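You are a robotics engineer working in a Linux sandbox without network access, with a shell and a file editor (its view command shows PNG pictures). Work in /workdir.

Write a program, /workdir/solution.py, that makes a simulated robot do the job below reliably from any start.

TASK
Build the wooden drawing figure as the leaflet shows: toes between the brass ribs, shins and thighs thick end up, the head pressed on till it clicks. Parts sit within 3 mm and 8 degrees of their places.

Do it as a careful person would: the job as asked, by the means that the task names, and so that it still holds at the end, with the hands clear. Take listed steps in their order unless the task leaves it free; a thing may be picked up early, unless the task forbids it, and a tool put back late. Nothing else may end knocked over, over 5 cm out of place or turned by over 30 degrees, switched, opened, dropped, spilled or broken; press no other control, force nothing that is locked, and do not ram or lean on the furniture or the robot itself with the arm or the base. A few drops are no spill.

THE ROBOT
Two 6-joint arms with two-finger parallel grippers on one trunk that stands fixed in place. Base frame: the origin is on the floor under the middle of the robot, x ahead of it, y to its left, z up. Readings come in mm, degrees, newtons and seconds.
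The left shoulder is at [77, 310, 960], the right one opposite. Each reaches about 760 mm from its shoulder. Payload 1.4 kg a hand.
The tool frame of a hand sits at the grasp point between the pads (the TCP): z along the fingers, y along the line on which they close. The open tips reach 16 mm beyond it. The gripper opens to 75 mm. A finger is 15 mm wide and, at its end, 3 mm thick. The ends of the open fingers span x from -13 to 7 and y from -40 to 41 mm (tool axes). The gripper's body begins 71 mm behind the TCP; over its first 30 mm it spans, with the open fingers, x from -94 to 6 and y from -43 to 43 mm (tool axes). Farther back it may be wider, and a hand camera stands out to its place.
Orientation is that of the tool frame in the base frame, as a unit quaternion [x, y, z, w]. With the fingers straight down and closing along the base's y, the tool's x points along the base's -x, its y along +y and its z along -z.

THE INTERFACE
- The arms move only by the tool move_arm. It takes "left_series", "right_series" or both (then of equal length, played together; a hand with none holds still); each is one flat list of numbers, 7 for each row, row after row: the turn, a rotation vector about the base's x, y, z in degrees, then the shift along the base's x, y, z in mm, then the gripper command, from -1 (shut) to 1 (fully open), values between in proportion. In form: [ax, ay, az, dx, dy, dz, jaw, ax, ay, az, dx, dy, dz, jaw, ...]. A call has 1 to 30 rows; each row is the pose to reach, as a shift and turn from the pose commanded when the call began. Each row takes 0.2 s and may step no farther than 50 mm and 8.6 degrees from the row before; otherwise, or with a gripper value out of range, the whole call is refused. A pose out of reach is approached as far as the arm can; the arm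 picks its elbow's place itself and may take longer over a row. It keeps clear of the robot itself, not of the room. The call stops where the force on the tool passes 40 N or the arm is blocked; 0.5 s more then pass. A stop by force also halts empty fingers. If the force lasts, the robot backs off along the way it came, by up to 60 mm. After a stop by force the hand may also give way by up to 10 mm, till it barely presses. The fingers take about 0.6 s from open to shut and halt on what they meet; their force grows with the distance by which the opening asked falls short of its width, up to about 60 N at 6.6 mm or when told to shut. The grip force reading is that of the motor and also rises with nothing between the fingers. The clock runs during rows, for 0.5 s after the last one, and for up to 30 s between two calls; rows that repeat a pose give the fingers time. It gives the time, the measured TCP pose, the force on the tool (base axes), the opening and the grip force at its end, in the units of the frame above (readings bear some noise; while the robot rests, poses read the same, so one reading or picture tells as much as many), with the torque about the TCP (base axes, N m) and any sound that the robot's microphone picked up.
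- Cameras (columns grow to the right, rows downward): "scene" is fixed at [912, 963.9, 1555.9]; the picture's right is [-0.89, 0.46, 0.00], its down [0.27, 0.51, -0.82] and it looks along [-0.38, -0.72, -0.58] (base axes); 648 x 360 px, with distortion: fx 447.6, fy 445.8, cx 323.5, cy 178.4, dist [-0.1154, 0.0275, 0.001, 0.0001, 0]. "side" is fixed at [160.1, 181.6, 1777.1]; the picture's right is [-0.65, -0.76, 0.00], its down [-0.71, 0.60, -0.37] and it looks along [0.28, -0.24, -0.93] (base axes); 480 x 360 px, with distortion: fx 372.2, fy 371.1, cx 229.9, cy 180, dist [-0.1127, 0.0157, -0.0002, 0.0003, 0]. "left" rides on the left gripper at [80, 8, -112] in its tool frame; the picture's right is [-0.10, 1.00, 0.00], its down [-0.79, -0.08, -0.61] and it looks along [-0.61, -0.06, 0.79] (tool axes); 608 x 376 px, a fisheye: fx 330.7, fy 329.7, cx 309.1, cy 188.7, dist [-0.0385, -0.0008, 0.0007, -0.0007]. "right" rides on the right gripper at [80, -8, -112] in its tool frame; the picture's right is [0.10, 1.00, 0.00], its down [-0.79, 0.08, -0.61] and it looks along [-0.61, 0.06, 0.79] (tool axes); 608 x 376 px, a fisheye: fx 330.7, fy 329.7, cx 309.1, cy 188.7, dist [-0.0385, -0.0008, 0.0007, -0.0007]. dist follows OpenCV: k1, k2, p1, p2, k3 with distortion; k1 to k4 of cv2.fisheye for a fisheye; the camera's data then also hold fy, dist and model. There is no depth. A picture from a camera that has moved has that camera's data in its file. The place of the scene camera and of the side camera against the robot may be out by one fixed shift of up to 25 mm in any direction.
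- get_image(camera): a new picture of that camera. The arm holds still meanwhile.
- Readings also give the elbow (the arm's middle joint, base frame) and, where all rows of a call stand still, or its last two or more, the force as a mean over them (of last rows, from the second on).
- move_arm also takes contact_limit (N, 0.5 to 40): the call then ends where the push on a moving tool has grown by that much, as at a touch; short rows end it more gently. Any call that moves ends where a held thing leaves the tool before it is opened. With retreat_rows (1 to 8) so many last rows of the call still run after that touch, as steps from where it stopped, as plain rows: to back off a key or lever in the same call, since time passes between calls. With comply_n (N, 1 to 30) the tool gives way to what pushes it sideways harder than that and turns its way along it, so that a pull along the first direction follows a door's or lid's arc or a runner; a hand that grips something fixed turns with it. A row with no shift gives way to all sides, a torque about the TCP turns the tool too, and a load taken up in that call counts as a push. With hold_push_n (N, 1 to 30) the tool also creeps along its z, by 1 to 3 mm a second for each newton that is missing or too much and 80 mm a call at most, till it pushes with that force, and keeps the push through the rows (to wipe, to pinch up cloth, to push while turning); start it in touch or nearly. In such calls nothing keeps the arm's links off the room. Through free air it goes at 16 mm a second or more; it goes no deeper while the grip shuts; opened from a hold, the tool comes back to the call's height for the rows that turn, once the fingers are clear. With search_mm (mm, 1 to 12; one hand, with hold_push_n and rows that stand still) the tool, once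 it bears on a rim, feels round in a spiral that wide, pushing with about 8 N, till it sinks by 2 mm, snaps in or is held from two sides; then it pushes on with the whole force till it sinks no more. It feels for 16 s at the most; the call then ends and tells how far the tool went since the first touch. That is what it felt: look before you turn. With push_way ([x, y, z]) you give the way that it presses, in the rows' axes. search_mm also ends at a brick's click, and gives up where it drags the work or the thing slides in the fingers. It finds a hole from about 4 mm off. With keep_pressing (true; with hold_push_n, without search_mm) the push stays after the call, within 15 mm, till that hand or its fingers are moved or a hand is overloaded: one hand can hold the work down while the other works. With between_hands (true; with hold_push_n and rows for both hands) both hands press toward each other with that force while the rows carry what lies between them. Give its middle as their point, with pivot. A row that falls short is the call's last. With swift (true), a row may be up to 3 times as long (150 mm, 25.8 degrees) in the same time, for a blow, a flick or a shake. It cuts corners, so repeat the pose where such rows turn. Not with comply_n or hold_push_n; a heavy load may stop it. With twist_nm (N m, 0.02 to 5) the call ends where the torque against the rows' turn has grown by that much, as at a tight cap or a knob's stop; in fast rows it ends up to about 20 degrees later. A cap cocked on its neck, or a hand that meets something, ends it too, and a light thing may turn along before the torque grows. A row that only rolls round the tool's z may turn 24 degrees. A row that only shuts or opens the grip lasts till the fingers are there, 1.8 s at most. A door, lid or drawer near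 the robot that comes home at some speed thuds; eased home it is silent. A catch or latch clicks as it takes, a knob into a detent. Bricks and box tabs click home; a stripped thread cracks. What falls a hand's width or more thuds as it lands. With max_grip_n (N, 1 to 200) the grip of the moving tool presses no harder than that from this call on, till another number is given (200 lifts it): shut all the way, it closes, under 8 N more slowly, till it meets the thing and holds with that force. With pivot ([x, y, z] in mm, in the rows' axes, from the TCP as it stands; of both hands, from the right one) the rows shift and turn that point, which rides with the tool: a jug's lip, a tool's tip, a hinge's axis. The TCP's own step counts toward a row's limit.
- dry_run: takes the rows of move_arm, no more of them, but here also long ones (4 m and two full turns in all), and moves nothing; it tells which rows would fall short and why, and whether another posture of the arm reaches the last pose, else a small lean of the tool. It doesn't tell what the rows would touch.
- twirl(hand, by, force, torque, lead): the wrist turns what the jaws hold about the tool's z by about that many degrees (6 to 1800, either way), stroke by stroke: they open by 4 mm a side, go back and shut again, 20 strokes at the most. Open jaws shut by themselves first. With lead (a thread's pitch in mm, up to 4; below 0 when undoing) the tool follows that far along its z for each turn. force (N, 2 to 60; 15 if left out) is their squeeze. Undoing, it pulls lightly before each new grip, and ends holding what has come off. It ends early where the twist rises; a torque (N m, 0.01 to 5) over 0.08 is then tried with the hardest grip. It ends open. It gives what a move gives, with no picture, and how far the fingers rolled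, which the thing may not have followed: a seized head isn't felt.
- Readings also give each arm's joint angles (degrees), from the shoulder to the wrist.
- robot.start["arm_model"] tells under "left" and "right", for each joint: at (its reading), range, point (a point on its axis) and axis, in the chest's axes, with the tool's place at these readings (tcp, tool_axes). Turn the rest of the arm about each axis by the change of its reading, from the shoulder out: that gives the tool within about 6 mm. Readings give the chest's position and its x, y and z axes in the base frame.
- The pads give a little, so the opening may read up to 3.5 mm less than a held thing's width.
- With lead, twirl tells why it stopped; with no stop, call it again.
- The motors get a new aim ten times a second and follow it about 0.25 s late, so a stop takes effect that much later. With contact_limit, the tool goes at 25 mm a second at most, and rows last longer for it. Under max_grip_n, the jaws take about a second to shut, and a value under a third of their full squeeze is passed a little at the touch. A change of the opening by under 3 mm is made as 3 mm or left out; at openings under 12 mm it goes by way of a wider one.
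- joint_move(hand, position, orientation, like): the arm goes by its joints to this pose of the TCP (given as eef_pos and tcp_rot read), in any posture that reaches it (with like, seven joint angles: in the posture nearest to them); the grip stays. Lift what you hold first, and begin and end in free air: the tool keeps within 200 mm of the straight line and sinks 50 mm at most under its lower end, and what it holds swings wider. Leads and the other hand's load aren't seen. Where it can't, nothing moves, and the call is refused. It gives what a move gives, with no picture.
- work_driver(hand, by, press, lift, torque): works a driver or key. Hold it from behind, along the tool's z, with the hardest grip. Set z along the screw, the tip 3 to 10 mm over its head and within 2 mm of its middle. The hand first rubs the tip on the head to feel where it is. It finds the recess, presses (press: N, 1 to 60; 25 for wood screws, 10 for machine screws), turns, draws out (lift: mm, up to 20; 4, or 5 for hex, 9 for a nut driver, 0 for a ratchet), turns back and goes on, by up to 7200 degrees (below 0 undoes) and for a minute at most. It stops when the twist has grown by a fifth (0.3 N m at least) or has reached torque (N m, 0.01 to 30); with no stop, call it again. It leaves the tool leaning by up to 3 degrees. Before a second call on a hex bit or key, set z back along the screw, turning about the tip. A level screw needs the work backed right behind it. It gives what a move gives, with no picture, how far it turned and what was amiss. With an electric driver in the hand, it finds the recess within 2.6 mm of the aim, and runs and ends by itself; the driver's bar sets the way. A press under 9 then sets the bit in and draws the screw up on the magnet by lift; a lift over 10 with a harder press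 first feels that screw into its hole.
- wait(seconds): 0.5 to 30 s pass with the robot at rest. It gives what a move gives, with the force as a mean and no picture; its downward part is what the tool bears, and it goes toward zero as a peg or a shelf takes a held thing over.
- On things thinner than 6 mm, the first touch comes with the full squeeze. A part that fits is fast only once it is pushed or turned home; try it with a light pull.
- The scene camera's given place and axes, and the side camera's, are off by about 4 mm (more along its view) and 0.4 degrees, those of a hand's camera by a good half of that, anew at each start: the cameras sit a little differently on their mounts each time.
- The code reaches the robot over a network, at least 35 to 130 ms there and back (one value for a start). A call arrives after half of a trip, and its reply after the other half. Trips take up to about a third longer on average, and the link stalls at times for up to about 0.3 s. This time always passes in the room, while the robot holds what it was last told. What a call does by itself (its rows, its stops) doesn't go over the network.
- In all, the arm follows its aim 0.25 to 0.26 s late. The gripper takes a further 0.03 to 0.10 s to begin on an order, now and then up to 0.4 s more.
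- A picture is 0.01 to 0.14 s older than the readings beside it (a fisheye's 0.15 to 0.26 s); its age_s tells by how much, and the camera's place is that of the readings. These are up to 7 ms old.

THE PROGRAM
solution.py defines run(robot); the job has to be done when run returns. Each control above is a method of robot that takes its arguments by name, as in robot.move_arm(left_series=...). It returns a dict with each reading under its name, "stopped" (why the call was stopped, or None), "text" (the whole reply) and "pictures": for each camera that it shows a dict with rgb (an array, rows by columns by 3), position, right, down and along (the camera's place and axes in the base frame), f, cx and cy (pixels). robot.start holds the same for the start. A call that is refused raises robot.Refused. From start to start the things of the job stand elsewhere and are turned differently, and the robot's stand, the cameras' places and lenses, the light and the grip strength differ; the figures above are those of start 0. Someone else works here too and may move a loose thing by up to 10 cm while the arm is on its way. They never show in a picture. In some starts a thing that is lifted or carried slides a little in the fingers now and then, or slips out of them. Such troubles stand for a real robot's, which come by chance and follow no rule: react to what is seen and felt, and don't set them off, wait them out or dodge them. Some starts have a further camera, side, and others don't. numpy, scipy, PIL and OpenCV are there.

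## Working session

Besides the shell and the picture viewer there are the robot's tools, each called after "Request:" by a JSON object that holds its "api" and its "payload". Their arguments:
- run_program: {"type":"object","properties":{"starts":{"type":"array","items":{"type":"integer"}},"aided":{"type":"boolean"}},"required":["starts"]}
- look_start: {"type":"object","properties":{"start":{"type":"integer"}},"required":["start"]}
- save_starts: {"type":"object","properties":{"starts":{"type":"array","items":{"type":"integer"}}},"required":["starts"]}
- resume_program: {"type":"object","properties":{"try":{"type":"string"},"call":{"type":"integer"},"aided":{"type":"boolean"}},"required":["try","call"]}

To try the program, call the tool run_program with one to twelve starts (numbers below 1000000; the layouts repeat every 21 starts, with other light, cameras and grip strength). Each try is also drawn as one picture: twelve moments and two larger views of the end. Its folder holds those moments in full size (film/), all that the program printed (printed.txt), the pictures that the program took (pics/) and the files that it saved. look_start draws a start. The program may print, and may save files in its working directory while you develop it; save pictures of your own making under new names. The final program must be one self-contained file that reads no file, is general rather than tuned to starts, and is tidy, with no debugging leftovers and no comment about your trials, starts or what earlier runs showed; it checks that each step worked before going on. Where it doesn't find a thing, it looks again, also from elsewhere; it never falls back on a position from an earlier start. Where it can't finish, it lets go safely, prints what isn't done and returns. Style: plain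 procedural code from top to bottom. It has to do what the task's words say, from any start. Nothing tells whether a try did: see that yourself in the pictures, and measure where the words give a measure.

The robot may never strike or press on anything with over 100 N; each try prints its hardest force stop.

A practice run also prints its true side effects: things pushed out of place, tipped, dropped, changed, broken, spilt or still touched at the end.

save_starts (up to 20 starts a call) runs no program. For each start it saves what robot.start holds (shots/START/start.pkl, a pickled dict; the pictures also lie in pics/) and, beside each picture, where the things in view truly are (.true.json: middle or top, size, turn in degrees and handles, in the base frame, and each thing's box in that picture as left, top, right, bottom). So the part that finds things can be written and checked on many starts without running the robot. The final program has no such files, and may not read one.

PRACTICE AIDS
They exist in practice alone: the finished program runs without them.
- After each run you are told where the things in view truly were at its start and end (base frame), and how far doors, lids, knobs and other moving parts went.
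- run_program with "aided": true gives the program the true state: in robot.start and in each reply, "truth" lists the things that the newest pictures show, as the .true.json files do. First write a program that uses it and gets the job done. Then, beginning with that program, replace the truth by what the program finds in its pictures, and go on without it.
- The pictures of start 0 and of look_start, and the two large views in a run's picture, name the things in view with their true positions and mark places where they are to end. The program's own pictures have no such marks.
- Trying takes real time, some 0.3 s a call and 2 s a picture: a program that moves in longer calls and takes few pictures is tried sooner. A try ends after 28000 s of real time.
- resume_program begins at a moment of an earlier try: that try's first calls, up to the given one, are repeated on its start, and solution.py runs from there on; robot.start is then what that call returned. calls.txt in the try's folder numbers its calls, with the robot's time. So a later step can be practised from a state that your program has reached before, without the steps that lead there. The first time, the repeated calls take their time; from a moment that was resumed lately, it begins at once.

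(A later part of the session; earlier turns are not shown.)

```bash
cd /workdir && wc -l src/*.py dev/*.py && cat src/a_geom.py src/b_arm.py
```

```text
   244 src/a_geom.py
   145 src/b_arm.py
   167 src/c_survey.py
    63 src/d_parts.py
   132 src/e_fit.py
   159 src/f_find.py
   231 src/g_plan.py
   113 src/h_look.py
   163 src/i_work.py
    18 dev/acc.py
    81 dev/ba.py
    59 dev/ba2.py
    53 dev/ba3.py
    30 dev/base.py
    10 dev/cal.py
    21 dev/cam.py
    21 dev/det1.py
    66 dev/dims.py
    12 dev/dims2.py
    11 dev/dims3.py
    11 dev/expl.py
    19 dev/fing.py
    38 dev/fing2.py
    39 dev/fing3.py
    61 dev/geo.py
    22 dev/geo2.py
    26 dev/geo2b.py
    23 dev/geo3.py
    27 dev/kin.py
     8 dev/mont.py
    45 dev/pick_survey.py
    20 dev/plan1.py
    27 dev/plan2.py
    77 dev/rep.py
    16 dev/servo.py
    19 dev/servo2.py
    18 dev/t1.py
    12 dev/t2.py
    24 dev/t3.py
    12 dev/t4.py
    21 dev/t_cap.py
    25 dev/t_servo.py
    21 dev/t_servo2.py
    82 dev/tap.py
     5 dev/vs.py
  2497 total
from functools import cache
from types import SimpleNamespace

import cv2
import numpy as np
from scipy import ndimage, sparse
from scipy.spatial import ConvexHull
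from scipy.spatial.transform import Rotation


# ---------------------------------------------------------------- poses (4 x 4, mm and degrees)

UP = np.array([0.0, 0.0, 1.0])


def unit(v):
    return v / (np.linalg.norm(v, axis=-1, keepdims=True) + 1e-12)


def pose(place=(0, 0, 0), turn=(0, 0, 0)):
    """A pose from a place and a rotation vector; either may be a stack."""
    place, turn = np.broadcast_arrays(np.array(place, float), np.array(turn, float))
    T = np.zeros(place.shape[:-1] + (4, 4))
    T[..., :3, :3] = Rotation.from_rotvec(turn.reshape(-1, 3), degrees=True).as_matrix().reshape(T[..., :3, :3].shape)
    T[..., :3, 3] = place
    T[..., 3, 3] = 1
    return T


def spin(axis, angle):
    return pose(turn=np.multiply.outer(np.array(angle, float), np.eye(3)["xyz".index(axis)]))


def raised(T, height):
    return pose(np.multiply.outer(np.array(height, float), UP)) @ T


def turned_about(point, turn, shift=(0, 0, 0)):
    return pose(np.add(point, shift), turn) @ pose(np.negative(point))


def turn_of(T):
    return Rotation.from_matrix(T[..., :3, :3]).as_rotvec(degrees=True)


def heading_of(T):
    return np.degrees(np.arctan2(T[..., 1, 0], T[..., 0, 0]))


def angle(a, b):
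    return np.degrees(np.arccos(np.clip((unit(a) * unit(b)).sum(-1), -1, 1)))


def inv(T):
    return np.linalg.inv(T)


def carry(T, points):
    return np.asarray(points, float) @ np.swapaxes(T[..., :3, :3], -1, -2) + (T[..., :3, 3] if np.ndim(points) == 1 else T[..., None, :3, 3])


def norm(v):
    return np.linalg.norm(v, axis=-1)


# ---------------------------------------------------------------- shapes: unions of convex pieces

def lathe(*rings, at=(0, 0, 0), sides=16):
    """Corners of a turned piece; a ring is (z, radius) or (z, radius along x, radius along y)."""
    t = np.arange(sides) * 2 * np.pi / sides
    return np.vstack([np.c_[r[1] * np.cos(t), r[-1] * np.sin(t), np.full(sides, r[0])] for r in rings]) + at


def bead(radius, height, at=(0, 0, 0)):
    return lathe(*[(z + height / 2, np.sqrt(radius ** 2 - z * z)) for z in np.linspace(-height / 2, height / 2, 7)], at=at)


def box(xs, ys, zs):
    return np.array([(x, y, z) for x in xs for y in ys for z in zs], float)


def pin(x, half, foot, top):
    return np.vstack([box((x - half, x + half), (-half, half), (foot, top - 4)), box((x - 0.8, x + 0.8), (-0.8, 0.8), [top])])


def shape(pieces, holes=(), step=2.0):
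    """The faces' planes, and samples along the edges with the normals of their two faces. A hole is (x, z, radius)."""
    edges, planes, volumes = [], [], []
    for corners in pieces:
        hull = ConvexHull(corners)
        volumes.append(hull.volume)
        planes.append(hull.equations[np.unique(hull.equations.round(3) + 0.0, axis=0, return_index=True)[1]])
        for face, side in np.argwhere(hull.neighbors > np.arange(len(hull.neighbors))[:, None]):
            n1, n2 = hull.equations[[face, hull.neighbors[face, side]], :3]
            a, b = corners[np.delete(hull.simplices[face], side)]
            count = int(np.ceil(norm(b - a) / step)) if n1 @ n2 < 0.9999 else 0
            edges += [np.r_[a + (b - a) * (k + 0.5) / count, (b - a) / count, n1, n2] for k in range(count)]
    corners = np.vstack(pieces)
    middle = np.average([(piece.min(0) + piece.max(0)) / 2 for piece in pieces], 0, volumes)
    form = SimpleNamespace(planes=np.vstack(planes), first=np.cumsum([0] + [len(p) for p in planes[:-1]]), corners=corners,
                           bounds=(corners.min(0), corners.max(0)), pieces=pieces, holes=holes, middle=middle, radius=norm(corners - middle).max())
    edges = np.array(edges)
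    form.cloud = edges[np.unique(np.round(edges[:, :3] / (1.3 * step)), axis=0, return_index=True)[1], :3]
    for n1, n2 in ((slice(6, 9), slice(9, 12)), (slice(9, 12), slice(6, 9))):
        beside = edges[:, :3] + 0.1 * edges[:, n1] - 0.4 * unit(edges[:, n2] - edges[:, n1] * (edges[:, n1] * edges[:, n2]).sum(1)[:, None])
        edges = edges[distance_to(form, beside) > 0]
    sharp = list((edges[:, 6:9] * edges[:, 9:12]).sum(1) < 0.8)
    for x, z, radius in holes:
        ring, side = lathe((z, radius), at=(x, 0, 0), sides=12), 1 if z else -1
        edges = np.vstack([edges] + [np.r_[(a + b) / 2, b - a, side * UP, side * UP] for a, b in zip(ring, np.roll(ring, 1, 0))])
        sharp += [True] * len(ring)
    form.points, form.along, form.n1, form.n2, form.sharp = *np.split(edges, 4, axis=1), np.array(sharp)
    return form


def distance_to(form, points):
    """Signed distance of points (in the shape's frame) from the shape; a little short off its edges."""
    height = points @ form.planes[:, :3].T + form.planes[:, 3]
    return np.maximum.reduceat(height, form.first, axis=-1).min(-1)


def hidden_by(form, points, eye, margin):
    """Which points (in the shape's frame) the shape, grown by margin, hides from the eye."""
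    normals, offsets = form.planes[:, :3], form.planes[:, 3] - margin
    a = points @ normals.T + offsets
    b = eye @ normals.T + offsets - a
    t = -a / np.where(np.abs(b) < 1e-9, 1e-9, b)
    enter = np.maximum.reduceat(np.where(b < 0, t, 0), form.first, axis=1)
    leave = np.minimum.reduceat(np.where(b < 0, 1, t), form.first, axis=1)
    return (np.maximum(enter, 0) < np.minimum(leave, 1)).any(1)


# ---------------------------------------------------------------- cameras and edge fitting

def through_lens(view, points):
    x, y, z = np.moveaxis(points, -1, 0)
    r = np.sqrt(x * x + y * y) + 1e-9
    t = np.minimum(np.arctan2(r, z), 1.5)
    (k1, k2, k3, k4), (fx, fy), (cx, cy), square = list(view.dist), view.f.tolist(), view.centre.tolist(), t * t
    s = t * (1 + square * (k1 + square * (k2 + square * (k3 + square * k4)))) / r
    return np.stack([x * s * fx + cx, y * s * fy + cy], -1)


def project(view, points):
    return through_lens(view, (points - view.T[:3, 3]) @ view.T[:3, :3])


def bearings(view, pixels):
    m = (pixels - view.centre) / view.f
    r = norm(m) + 1e-9
    t, k = r, view.dist
    for _ in range(8):
        t = r / (1 + t ** 2 * (k[0] + t ** 2 * (k[1] + t ** 2 * (k[2] + t ** 2 * k[3]))))
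    return np.concatenate([m * (np.sin(t) / r)[..., None], np.cos(t)[..., None]], -1)


def sample(image, pixels):
    count = pixels.size // 2
    padded = np.zeros((count // 512 + 1, 512, 2), np.float32)
    padded.reshape(-1, 2)[:count] = pixels.reshape(-1, 2)
    values = cv2.remap(image, padded, None, cv2.INTER_LINEAR)
    return values.reshape(padded.size // 2, -1)[:count].reshape(pixels.shape[:-1] + image.shape[2:])


def tones(rgb):
    """Log brightness and two log colour ratios, so that exposure and colour cast only add a constant."""
    logs = np.log(cv2.GaussianBlur(rgb.astype(np.float32), (0, 0), 0.7) + 25)
    return cv2.transform(logs, np.array([[0.33, 0.34, 0.33], [1.3, -1.3, 0], [0.65, 0.65, -1.3]]))


def edges_seen(form, eye):
    ray = eye - form.points
    f1, f2 = (ray * form.n1).sum(1), (ray * form.n2).sum(1)
    chosen = np.flatnonzero((f1 * f2 < 0) | form.sharp & (np.minimum(f1, f2) > 0.15 * norm(eye - form.middle)))
    return chosen[~hidden_by(form, form.points[chosen], eye, -0.25)] if len(form.first) > 1 else chosen


def in_sight(points, eyes, blockers):
    """Which points are seen from their eyes. A blocker is a shape, its pose and a margin."""
    eyes, shown = np.broadcast_to(eyes, points.shape), np.ones(len(points), bool)
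    middles, way = np.array([carry(T, form.middle) for form, T, _ in blockers]).reshape(-1, 1, 3), eyes - points
    misses = norm(points + way * np.clip(((middles - points) * way).sum(-1) / (way * way).sum(1), 0, 1)[..., None] - middles)
    for (form, T, margin), miss in zip(blockers, misses):
        near = shown & (miss < form.radius + margin)
        if near.any():
            shown[near] = ~hidden_by(form, carry(inv(T), points[near]), carry(inv(T), eyes[near]), margin)
    return shown


def outline(form, T, view, blockers=()):
    """The edge samples that a view shows: points, pixels, normals in the picture and lengths in pixels."""
    chosen = edges_seen(form, carry(inv(T), view.T[:3, 3]))
    points = carry(T, form.points[chosen])
    pixels = project(view, points)
    along = project(view, points + form.along[chosen] @ T[:3, :3].T) - pixels
    shown = (norm(along) > 0.3) & (pixels > 4).all(1) & (pixels < np.array(view.tones.shape[1::-1]) - 5).all(1)
    shown[shown] = in_sight(points[shown], view.T[:3, 3], blockers)
    return points[shown], pixels[shown], unit(along[shown, ::-1] * (1, -1)), norm(along)[shown]


def edge_profiles(view, pixels, normals, reach):
    """Edge strength along each normal, at half-pixel steps."""
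    steps = np.arange(-2 * reach - 1, 2 * reach + 2) / 2
    line = pixels[:, None] + steps[:, None] * normals[:, None]
    sideways = normals[:, None, ::-1] * (1, -1)
    colours = sum(sample(view.tones, line + k * sideways) for k in (-1, 0, 1)) / 3
    return steps[1:-1], norm(colours[:, 2:] - colours[:, :-2])


def nearest_edges(view, pixels, normals, spread):
    """Offset along the normal, and weight, of the likeliest edge near each sample."""
    steps, strength = edge_profiles(view, pixels, normals, int(2 * spread + 1.5))
    before, here, after = strength[:, :-2], strength[:, 1:-1], strength[:, 2:]
    offsets = steps[1:-1] + 0.25 * np.clip((after - before) / np.maximum(2 * here - before - after, 1e-6), -1, 1)
    weights = ((here >= before) & (here > after)) * here ** 2 / (here ** 2 + 0.06 ** 2) * np.exp(-0.5 * (offsets / spread) ** 2)
    best = (np.arange(len(pixels)), weights.argmax(1))
    return offsets[best], weights[best]


def edge_field(shades):
    """Edges as complex numbers of twice their normal's angle, near 1 in size where they are clear."""
    slope = cv2.Sobel(shades, -1, 1, 0, scale=0.125) + 1j * cv2.Sobel(shades, -1, 0, 1, scale=0.125)
    power = cv2.dilate((np.abs(slope) ** 2).sum(2), np.ones((5, 5)))
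    field = (slope ** 2).sum(2) / (power + 0.025 ** 2)
    return np.dstack([field.real, field.imag]).astype(np.float32)


def edge_match(field, pixels, normals):
    nx, ny = np.moveaxis(normals, -1, 0)
    values = sample(field, pixels)
    return values[..., 0] * (nx * nx - ny * ny) + values[..., 1] * 2 * nx * ny


def pixel_rates(view, points, normals):
    """Pixels along each normal for a millimetre of shift along x, y and z."""
    return ((project(view, points + 0.01 * np.eye(3)[:, None]) - project(view, points)) * normals).sum(-1).T / 0.01


def blurred(image, sigma):
    return cv2.GaussianBlur(image, (0, 0), sigma)


def lattice(*axes):
    return np.stack(np.meshgrid(*axes, indexing="ij"), -1).reshape(-1, len(axes))


# ---------------------------------------------------------------- the arms: kinematics and servo

CHAIN = [((0, 0, 0), "z"), ((20, 0, 0), "y"), ((0, 0, 264), "y"), ((-60, 0, 245), "y"), ((0, 0, 73.9), "x"), ((0, 0, 0), "z")]
TOOL = np.array([44, 0, 166.0])
LIMITS = np.array([(-148, -88, 2, -88, -88, -118), (148, 118, 175, 88, 88, 118)])
FRICTION = np.array([0.17, 0.38, 0.58, 0.78, 0.45, 0.35])  # degrees by which a joint trails its aim
DRAG, SAG = np.array([0, 0.055, 0, 0, 0, 0]), np.array([0, -0.02, 0, 0, 0, 0])  # what each N m of load adds to that: either way, and one way
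PLAY = np.array([0.12, 0, 0, 0, 0.08, 0.04])  # degrees of backlash that the motors don't read
FLEX = np.array([0, 0.04, 0.03, 0.39, 0.75, 0])  # degrees for each N m of load


def links(arm, q):
    """The frame after each joint, then the tool's."""
    frames = [arm.base]
    for k, (offset, axis) in enumerate(CHAIN):
        frames.append(frames[-1] @ pose(offset) @ spin(axis, q[..., k]))
    return frames[1:] + [frames[-1] @ pose(TOOL)]


def tool(arm, q):
    return links(arm, q)[-1]


def joints_for(arm, T):
    """Joint angles for tool poses; NaN beyond the arm's length."""
    T = inv(arm.base) @ T
    x, y, z = np.moveaxis(carry(T, -TOOL), -1, 0)
    heading = np.degrees(np.arctan2(y, x))
    R = spin("z", -heading) @ T
    pitch = np.arctan2(-R[..., 0, 2], -R[..., 2, 2]) + np.pi
    out, up = np.hypot(x, y) - CHAIN[1][0][0] - CHAIN[4][0][2] * np.sin(pitch), z - CHAIN[4][0][2] * np.cos(pitch)
    upper, fore, crank = CHAIN[2][0][2], norm(CHAIN[3][0]), np.arctan2(-CHAIN[3][0][0], CHAIN[3][0][2])
    cosine = (out ** 2 + up ** 2 - upper ** 2 - fore ** 2) / (2 * upper * fore)
    elbow = np.arccos(np.where(np.abs(cosine) < 1, cosine, np.nan))
    shoulder = np.arctan2(out, up) - np.arctan2(fore * np.sin(elbow), upper + fore * np.cos(elbow))
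    rest = [shoulder, elbow + crank, pitch - shoulder - elbow - crank, -np.arcsin(np.clip(R[..., 1, 2], -1, 1)), np.arctan2(R[..., 1, 0], R[..., 1, 1])]
    return np.stack([heading, *np.degrees(rest)], -1)


def levers(frames, point):
    """For each joint: how a degree of it moves the point (mm) and turns the tool (degrees)."""
    axes = np.stack([F[..., :3, "xyz".index(axis)] for F, (_, axis) in zip(frames, CHAIN)], -2)
    origins = np.stack([F[..., :3, 3] for F in frames[:6]], -2)
    return np.concatenate([np.cross(axes, point[..., None, :] - origins) * np.pi / 180, axes], -1)


def loads(arm, q):
    """The torque of the arm's own weight on each joint, in N m."""
    frames = links(arm, q)
    masses = [(1, (0, 0, 132), 1.2), (2, (-30, 0, 122), 1.0), (3, (0, 0, 40), 0.85), (5, (0, 0, 66), 0.9)]
    return sum(-0.562 * kg * levers(frames, carry(frames[k], at))[..., 2] * (np.arange(6) <= k) for k, at, kg in masses)


def bend(arm, q):
    """True joint angles less those read, at the angles read."""
    return arm.offsets + arm.flex * loads(arm, q)


def as_read(arm, q):
    return q - bend(arm, q - bend(arm, q))


def joints_now(arm):
    return arm.read + bend(arm, arm.read) - PLAY * arm.way


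def hand_pose(arm):
    return tool(arm, joints_now(arm))


def freedom(arm, q):
    """Degrees left to the nearest joint limit; negative out of reach."""
    aim = q - arm.offsets
    room = np.minimum(aim - LIMITS[0], LIMITS[1] - aim).min(-1)
    return np.nan_to_num(np.minimum(room, aim[..., 2] - 30), nan=-99)


def take_readings(arm, reply):
    T = pose(reply[arm.name + "_eef_pos"], Rotation.from_quat(reply[arm.name + "_tcp_rot"]).as_rotvec(degrees=True))
    arm.read, arm.width = joints_for(arm.nominal, T), reply[arm.name + "_width"]


def camera_mount(side):
    T = np.eye(4)
    T[:3, :3] = Rotation.from_matrix([[-0.0974 * side, -0.7871, -0.6091], [0.9952, -0.077 * side, -0.0596 * side], [0, -0.612, 0.7908]]).as_matrix()
    T[:3, 3] = 79.6, 7.6 * side, -112
    return T


def new_arm(robot, name):
    side = 1 if name == "left" else -1
    chest = pose(robot.start["chest position"], Rotation.from_matrix(np.transpose(robot.start["chest axes"])).as_rotvec(degrees=True))
    arm = SimpleNamespace(robot=robot, name=name, side=side, base=chest @ pose((*robot.start["arm_model"][name]["point"][0][:2], 0)),
                          offsets=np.zeros(6), flex=FLEX, way=np.zeros(6), surplus=np.zeros(6), friction=np.array([FRICTION, FRICTION]),
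                          opening=75.0, held=None, mount=camera_mount(side))
    arm.nominal = SimpleNamespace(base=arm.base)
    take_readings(arm, robot.start)
    arm.aim = arm.read
    return arm


def send(arm, aims, **options):
    """Plays joint aims as rows, one each. Tells whether all were played."""
    for first in range(0, len(aims), 30):
        start, poses = tool(arm.nominal, arm.aim), tool(arm.nominal, aims[first:first + 30])
        rows = np.c_[turn_of(poses @ inv(start)), poses[:, :3, 3] - start[:3, 3], np.full(len(poses), arm.opening / 37.5 - 1)]
        reply = arm.robot.move_arm(**{arm.name + "_series": rows.ravel().tolist()}, **options)
        take_readings(arm, reply)
        arm.sound = reply["text"]
        if reply["stopped"] or "short by" in reply["text"]:
            arm.aim = arm.read
            return False
        arm.aim = aims[first:first + 30][-1]
    return True


def in_steps(arm, path, pace):
    """The joint path, divided so that no step moves the tool farther than pace or turns it over 8 degrees."""
    steps = [path[0]]
    for a, b in zip(path, path[1:]):
        poses = tool(arm, np.linspace(a, b, 9))
        size = np.maximum(norm(np.diff(poses[:, :3, 3], axis=0)) / pace, norm(turn_of(poses[1:] @ inv(poses[:-1]))) / 6.5).max()
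        steps += list(np.linspace(a, b, int(8 * size) + 2)[1:])
    return np.array(steps)


def trail(arm, way, load):
    return way * (np.where(way > 0, *arm.friction) + DRAG * np.abs(load)) + SAG * load


def follow(arm, path, pace=32, **options):
    """Moves through true joint angles, leading each joint by its friction; slow moves learn what that is. Tells whether the arm got there."""
    path, aims, before = in_steps(arm, [joints_now(arm), *path], pace), [], arm.read
    for change, wanted, load in zip(np.diff(path, axis=0), as_read(arm, path[1:]), loads(arm, path[1:])):
        way = np.where(np.abs(change) > 0.015, np.sign(change), arm.way)
        arm.way, arm.surplus = way, arm.surplus * (way == arm.way) * np.exp(-np.abs(change) / 6)
        lead = trail(arm, way, load) + arm.surplus
        aims += [wanted + PLAY * way + lead] if aims else [before + 0.7 * lead, wanted + PLAY * way + lead]
    done = send(arm, np.array(aims + aims[-1:] * 2), **options)
    surplus = np.clip(arm.aim - arm.read - trail(arm, way, load), -0.5, 0.5) * (done and pace <= 10)
    lesson = 0.15 * surplus * (way * (arm.read - before) > 0.15)
    arm.friction, arm.surplus = arm.friction + way * lesson * [way > 0, way < 0], surplus - lesson
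    return done
```

```bash
cd /workdir && cat src/c_survey.py src/d_parts.py
```

```text
# ---------------------------------------------------------------- the hand's shape, pictures and self-calibration

def finger(side):
    stations = [box(xs, (0, side * thick), [z]) for z, xs, thick in [(16.5, (-3.5, 6), 2.6), (0, (-16, 6), 6), (-25, (-36, 6), 13.5), (-60, (-92, 8), 25)]]
    return shape([np.vstack(stations[:3]), np.vstack(stations[2:])], step=3)


FINGERS = {side: finger(side) for side in (-1, 1)}
PALM = shape([box((-100, 9), (-48, 48), (-90, -58)), lathe((-190, 32), (-90, 32), at=(-44, 0, 0), sides=8)], step=6)
CAMERA = shape([box((70, 98), (-22, 22), (-134, -100)), box((-15, 70), (-15, 15), (-132, -113))], step=6)
FINGER_RIM = np.array([(-34.9, 0, -28.7), (-22.7, 0, -8.7), (-11.4, 0, 7.3), (-3.7, 0, 14.8), (4.7, 0.3, 16),
                       (5.7, 2.6, 17), (5.7, 5.3, 3.3), (5.7, 7.2, -8.7), (5.7, 13.5, -24.7)])


def hand_solids(T, opening):
    return [(FINGERS[side], T @ pose((0, side * opening / 2, 0))) for side in (-1, 1)] + [(PALM, T)]


def photograph(arm):
    take_readings(arm, arm.robot.wait(seconds=0.5))
    picture = arm.robot.get_image(camera=arm.name)["pictures"][arm.name]
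    T = tool(arm.nominal, arm.read)
    T[:3, :3] = Rotation.from_matrix(np.transpose([picture[k] for k in ("right", "down", "along")])).as_matrix() @ camera_mount(arm.side)[:3, :3].T
    shades = tones(picture["rgb"])
    view = SimpleNamespace(arm=arm, read=joints_for(arm.nominal, T), slack=-PLAY * arm.way, width=arm.width, rgb=picture["rgb"], tones=shades, edges=edge_field(shades),
                           fields={}, known=[], other_hand=[], f=np.array([picture["f"], picture["fy"]]), centre=np.array([picture["cx"], picture["cy"]]), dist=picture["dist"])
    place_view(view)
    view.free, arm.view = open_pixels(view), view
    return view


def place_view(view, jitter=0):
    view.joints = view.read + bend(view.arm, view.read) + view.slack + jitter
    view.hand = tool(view.arm, view.joints)
    view.T = view.hand @ view.arm.mount


def open_pixels(view):
    """The mask of the pixels that the camera's own hand leaves free."""
    height, width = view.rgb.shape[:2]
    pixels = np.stack(np.meshgrid(np.arange(1.5, width, 4), np.arange(1.5, height, 4)), -1)
    far = carry(view.arm.mount, 400 * bearings(view, pixels).reshape(-1, 3))
    hidden = (norm(pixels - view.centre) > 325).ravel()
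    for form, T in hand_solids(np.eye(4), view.width):
        hidden |= hidden_by(form, carry(inv(T), far), carry(inv(T), view.arm.mount[:3, 3]), 3)
    return cv2.resize(np.uint8(~hidden).reshape(pixels.shape[:2]), (width, height), interpolation=cv2.INTER_NEAREST)


def find_mount(arm, views):
    """Shifts the camera on the hand till the fingers' outline lies where its pictures show it."""
    lens = SimpleNamespace(T=arm.mount, f=views[0].f, centre=views[0].centre, dist=views[0].dist)
    rim = np.vstack([np.linspace(a, b, 7)[1:-1] for a, b in zip(FINGER_RIM, FINGER_RIM[1:])]) + (0, views[0].width / 2, 0)
    rim, along = [np.vstack([v, v * (1, -1, 1)]) for v in (rim, np.repeat(unit(np.diff(FINGER_RIM, axis=0)), 5, 0))]
    normals = unit((project(lens, rim + along) - project(lens, rim))[:, ::-1] * (1, -1))
    shifts = lattice(*[np.arange(-12, 12.1, 0.75)] * 3)
    field = blurred(np.mean([view.edges for view in views], 0), 1.5)
    shift = shifts[edge_match(field, project(lens, rim + shifts[:, None]), normals).sum(1).argmax()]
    for spread in (2, 1.5, 1, 1):
        offsets, weights = np.median([nearest_edges(view, project(lens, rim + shift), normals, spread) for view in views], 0)
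        rates = pixel_rates(lens, rim + shift, normals)
        shift = shift + np.linalg.solve(rates.T * weights @ rates, rates.T * weights @ offsets)
    arm.mount = pose(-shift) @ arm.mount


def matches(a, b):
    likeness = a.marks @ b.marks.T
    i, j = np.arange(len(likeness)), likeness.argmax(1)
    second, best = np.sqrt(2.00001 - 2 * np.partition(likeness, -2, axis=1)[:, -2:]).T
    across = unit(np.cross(b.T[:3, 3] - a.T[:3, 3], a.rays @ a.T[:3, :3].T))
    good = (likeness.argmax(0)[j] == i) & (best < 0.8 * second) & (np.abs((across * (b.rays[j] @ b.T[:3, :3].T)).sum(1)) < 0.2)
    i, j = i[good], j[good]
    agreed = cv2.findEssentialMat(a.rays[i, :2] / a.rays[i, 2:], b.rays[j, :2] / b.rays[j, 2:], np.eye(3), cv2.RANSAC, 0.99, 0.004)[1] if len(i) > 15 else None
    return np.c_[i, j][agreed.ravel() > 0] if agreed is not None and agreed.sum() >= 15 else np.zeros((0, 2), int)


def landmarks(views):
    """Features seen in three views or more. For each sighting: the view, the landmark and the ray."""
    for view in views:
        spots, marks = cv2.SIFT_create(contrastThreshold=0.015).detectAndCompute(cv2.cvtColor(view.rgb, cv2.COLOR_RGB2GRAY), view.free)
        view.marks, view.rays = np.sqrt(marks / marks.sum(1, keepdims=True)), bearings(view, np.array([spot.pt for spot in spots]) - 0.25)
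    first = np.cumsum([0] + [len(view.rays) for view in views])
    pairs = np.vstack([matches(a, b) + first[[m, n]] for m, a in enumerate(views) for n, b in enumerate(views[:m]) if a.T[:3, 2] @ b.T[:3, 2] > 0.5])
    track = sparse.csgraph.connected_components(sparse.coo_matrix((np.ones(len(pairs)), pairs.T), shape=(first[-1],) * 2), directed=False)[1]
    seen_in = np.repeat(np.arange(len(views)), np.diff(first))
    count = np.bincount(track)
    good = ((count >= 3) & (count == np.bincount(np.unique(np.c_[track, seen_in], axis=0)[:, 0])))[track]
    return seen_in[good], np.unique(track[good], return_inverse=True)[1], np.vstack([view.rays for view in views])[good]


def blocks(values, columns):
    return sparse.bsr_matrix((values, columns, np.arange(len(values) + 1))).tocsr()


def summed(values, groups):
    total = np.zeros((groups.max() + 1,) + values.shape[1:])
    np.add.at(total, groups, values)
    return total


def calibrate(arms, views):
    """Bundle adjustment of the joints' offsets and flex, the cameras' aim and the shoulders' places. Gives the error left, in pixels."""
    for arm in arms:
        find_mount(arm, [view for view in views if view.arm is arm])
    for view in views:
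        view.free = open_pixels(view)
    seen_in, mark, rays = landmarks(views)
    fixings = [(arm.base, arm.mount) for arm in arms]
    spread = np.r_[np.tile(np.r_[1, 1, 3, 3, 3, 3, 0.3 * FLEX + 1e-4, 0.25, 0.25, 0.25, 8, 8, 8], 2), np.full(6 * len(views), 0.05)]
    x, places = np.zeros(len(spread)), None
    for turn in range(20):
        for arm, (base, mount), own in zip(arms, fixings, x[:36].reshape(2, 18)):
            arm.offsets, arm.flex, arm.mount, arm.base = own[:6], FLEX + own[6:12], pose(turn=own[12:15]) @ mount, pose(own[15:]) @ base
        rates = np.zeros((len(views), 6, len(x)))
        for k, view in enumerate(views):
            place_view(view, x[36 + 6 * k:42 + 6 * k])
            twists, axes = levers(links(view.arm, view.joints), view.T[:3, 3]), view.hand[:3, :3].T
            swings = np.c_[np.cross(axes, view.T[:3, 3] - view.hand[:3, 3]) * np.pi / 180, axes]
            own = 18 * (view.arm is arms[1])
            rates[k, :, own:own + 18] = np.vstack([twists, twists * loads(view.arm, view.read)[:, None], swings, np.eye(3, 6)]).T
            rates[k, :, 36 + 6 * k:42 + 6 * k] = twists.T
        rates = rates.reshape(-1, len(x))
        cameras = np.array([view.T for view in views])[seen_in]
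        eyes, seen = cameras[:, :3, 3], (cameras[:, :3, :3] @ rays[..., None])[..., 0]
        if places is None:
            across = 1.0001 * np.eye(3) - seen[:, :, None] * seen[:, None]
            places = np.linalg.solve(summed(across, mark), summed(across @ (eyes + 1000 * seen)[..., None], mark))[..., 0]
        way, far = unit(places[mark] - eyes), norm(places[mark] - eyes)
        errors = norm(way - seen) * views[0].f[0]
        weights = 800 / np.hypot(1, errors / max(0.7, 25 * 0.65 ** turn))
        by_place = (np.eye(3) - way[:, :, None] * way[:, None]) * (weights / far)[:, None, None]
        by_camera = np.concatenate([-by_place, np.cross(np.eye(3), seen[:, None]) * np.radians(weights)[:, None, None]], 2)
        A, B, misfit = blocks(by_place, mark), blocks(by_camera, seen_in), ((way - seen) * weights[:, None]).ravel()
        slack = blocks(np.linalg.inv(summed(by_place @ by_place + np.eye(3) * 10 / far[:, None, None] ** 2, mark)), np.arange(len(places)))
        B.resize(A.shape[0], len(rates))
        shared = B.T @ A @ slack
        normal = rates.T @ (B.T @ B - shared @ (A.T @ B)).toarray() @ rates + np.diag(spread ** -2)
        change = -np.linalg.solve(normal, rates.T @ (B.T @ misfit - shared @ (A.T @ misfit)) + x / spread ** 2)
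        x = x + change
        places = places - (slack @ (A.T @ (misfit + B @ (rates @ change)))).reshape(-1, 3)
    return np.median(errors)


HOME = np.array([50, 0, 100, 70, 0, 0.0])
SURVEY = np.array([(34, 6, 104, 54, 34, 61), (-5, 9, 98, 52, 13, 12), (-21, 13, 101, 37, 42, 52), (-33, 9, 109, 14, 8, 9),
                   (-32, -34, 130, 63, -2, -23), (-26, -16, 121, 64, 1, -24), (-25, 11, 102, 66, -24, 101), (-35, 44, 40, 74, 11, 49),
                   (-24, 48, 37, 79, -1, 7), (-17, 43, 39, 82, 10, 50), (19, 44, 40, 83, -2, 66), (26, 36, 53, 76, 6, 101),
                   (63, 9, 97, 79, 34, 83), (60, 8, 96, 78, 16, 62)])


def for_side(arm, q):
    """A posture of the left arm, mirrored for the right one."""
    return q * np.array([arm.side, 1, 1, 1, arm.side, arm.side])


def survey(arms):
    """Pictures of the whole table from well above it, with both hands."""
    views = []
    for arm in arms:
        follow(arm, [for_side(arm, HOME)])
    for arm in arms:
        for q in SURVEY:
            follow(arm, [for_side(arm, q)])
            views.append(photograph(arm))
        follow(arm, [for_side(arm, HOME)])
    return views


# ---------------------------------------------------------------- the kit's shapes; origins at the bottom of the bore, z along it

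def bores(*heights, radius=2.8, xs=(0,)):
    return [(x, z, radius) for z in heights for x in xs]


def limb(*rings):
    """A round piece whose rings (z, x of the middle, radii) need not share an axis."""
    return np.vstack([lathe((z, *radii), at=(x, 0, 0), sides=12) for z, x, *radii in rings])


FORMS = {
    "foot": shape([lathe((0, 9), (11.8, 8.5), (15.5, 7.1)),
                   np.vstack([box((-8, 8), [-4], (0, 12.8)), box((-8.8, 8.8), [-27], (0, 8.8)), box((-4.9, 4.9), [-36.3], (0, 5.3))])], bores(0, 15.5)),
    "shin": shape([lathe((0, 5.8), (15, 7.5), (30.6, 8.7), (41, 8.0))], bores(0, 41)),
    "ball": shape([bead(9, 12.8)], bores(0, 12.8), step=1.5),
    "thigh": shape([lathe((0, 7.8), (20, 11.1), (39, 13.2), (54, 11.7))], bores(0, 54)),
    "pelvis": shape([lathe((0, 28.5, 13), (6.7, 31.3, 14.8), (17.7, 29.2, 13.2), (27.6, 21.3, 9.1), sides=24), pin(0, 2.4, 27, 102)], bores(0, xs=(-18, 18))),
    "waist": shape([bead(13, 16)], bores(0, 16, radius=3.8)),
    "chest": shape([lathe((0, 17.2, 10.6), (16.8, 25.8, 14.8), (29, 28, 16.2), (40.7, 26.8, 15.4), (48.2, 15.3, 8.6), sides=24), lathe((48, 6.1), (58, 6.1)),
                    box((-45.2, 45.2), (-6.4, 6.4), (25.1, 29.7)), pin(-41, 2.4, 29, 46.8), pin(41, 2.4, 29, 46.8)], bores(0, 58, radius=3.6)),
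    "arm": shape([bead(10.8, 14.7), limb((10.5, 14.8, 4.9), (4.6, 14.9, 8.4), (-8.5, 17.6, 8.1), (-45, 25.2, 5.8)), bead(6, 10, at=(25.4, 0, -55)),
                  limb((-54, 25.4, 5.5), (-60, 25.5, 6.6), (-82.3, 26.5, 3.8)), limb((-82, 26.5, 3), (-95, 26.6, 3.2, 7), (-103, 26.3, 1.2, 3.1))], bores(14.7, radius=3.6)),
    "head": shape([lathe((0, 7.2), (5, 10.4), (12, 12.5), (20, 13.4), (27, 12.2), (32, 10.2), (36, 4))], bores(0, radius=3.8)),
    "stand": shape([lathe((0, 64.8), (14.7, 64.8), (17.5, 62.3), sides=48)] + [lathe((17, 1.6), (172, 1.6), (175, 0.4), at=(x, 0, 0), sides=6) for x in (-18, 18)]
                   + [box((x - 1, x + 1), (-29, -16), (17, 20)) for x in (-28.8, -6.6, 6.6, 28.8)], step=3),
    "holder": shape([box((-7.7, 7.7), (-7.7, 7.7), (0, 109)), box((-24, 24), (-7.2, 7.2), (108.4, 117))], step=3),
    "mat": shape([box((-125, 125), (-110, 110), (0, 9))], step=6),
    "peg": shape([lathe((0, 1.6), (10, 1.6), sides=6)]),
    "leaflet": shape([box((-92, 92), (-210, 210), (0, 3)), np.vstack([box((-92, -89), (-210, 210), [0]), box((47, 50), (-210, 210), [262])])]
                     + [np.vstack([box((-89, 81), (y - 1.5, y + 1.5), [2]), box([14], (y - 1.5, y + 1.5), [197])]) for y in (-125, 125)], step=8),
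}
ON_RACK = [spin("z", yaw) @ pose((20, 0, 117)) @ spin("y", 4) for yaw in (0, 180)]
FORMS["rack"] = shape(FORMS["holder"].pieces + [carry(T, piece) for T in ON_RACK for piece in FORMS["arm"].pieces], step=3)
FORMS["ribs"] = shape(FORMS["stand"].pieces[3:])
ROUND = ("shin", "ball", "thigh", "waist", "head")
UPRIGHT, OVER = (0, 0, 0), (180, 0, 0)
RESTS = {"foot": [UPRIGHT, (0, 90, 0), (0, -90, 0), (30, 0, 0), (-30, 0, 0)], "shin": [UPRIGHT, (86, 0, 0), OVER], "ball": [UPRIGHT, (90, 0, 0)],
         "thigh": [UPRIGHT, (83, 0, 0), OVER], "pelvis": [UPRIGHT, (97, 0, 0)], "waist": [UPRIGHT, (45, 0, 0), (90, 0, 0)], "chest": [UPRIGHT, (88, 0, 0)],
         "arm": [(90, 0, 0), (-90, 0, 0)], "head": [UPRIGHT, (86, 0, 0)], "rack": [UPRIGHT]}


def seats(kind, base, height, top, *places):
    """A step of the leaflet: the part, what it goes on, its poses there, and how far the rod or pin stands above them."""
    return [SimpleNamespace(kind=kind, base=base, T=raised(T, height), lift=top - height) for T in places or [np.eye(4)]]


RODS, SHOULDERS = pose([(-18, 0, 0), (18, 0, 0)]), spin("z", [0, 180]) @ pose((41, 0, 0))
STEPS = [seats("foot", "stand", 17.5, 175, *RODS), seats("shin", "stand", 33, 175, *RODS), seats("ball", "stand", 74, 175, *RODS),
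         seats("thigh", "stand", 86.8, 175, *RODS), seats("ball", "stand", 140.8, 175, *RODS), seats("pelvis", "stand", 153.6, 175),
         seats("waist", "pelvis", 27.6, 102), seats("chest", "pelvis", 43.6, 102), seats("arm", "chest", 29.7, 46.8, *SHOULDERS),
         seats("head", "chest", 58, 68)]
KIT = [seat.kind for step in STEPS for seat in step]


def thing(kind, T):
    return SimpleNamespace(kind=kind, form=FORMS[kind], T=T)


def middle(item):
    return carry(item.T, item.form.middle)
```

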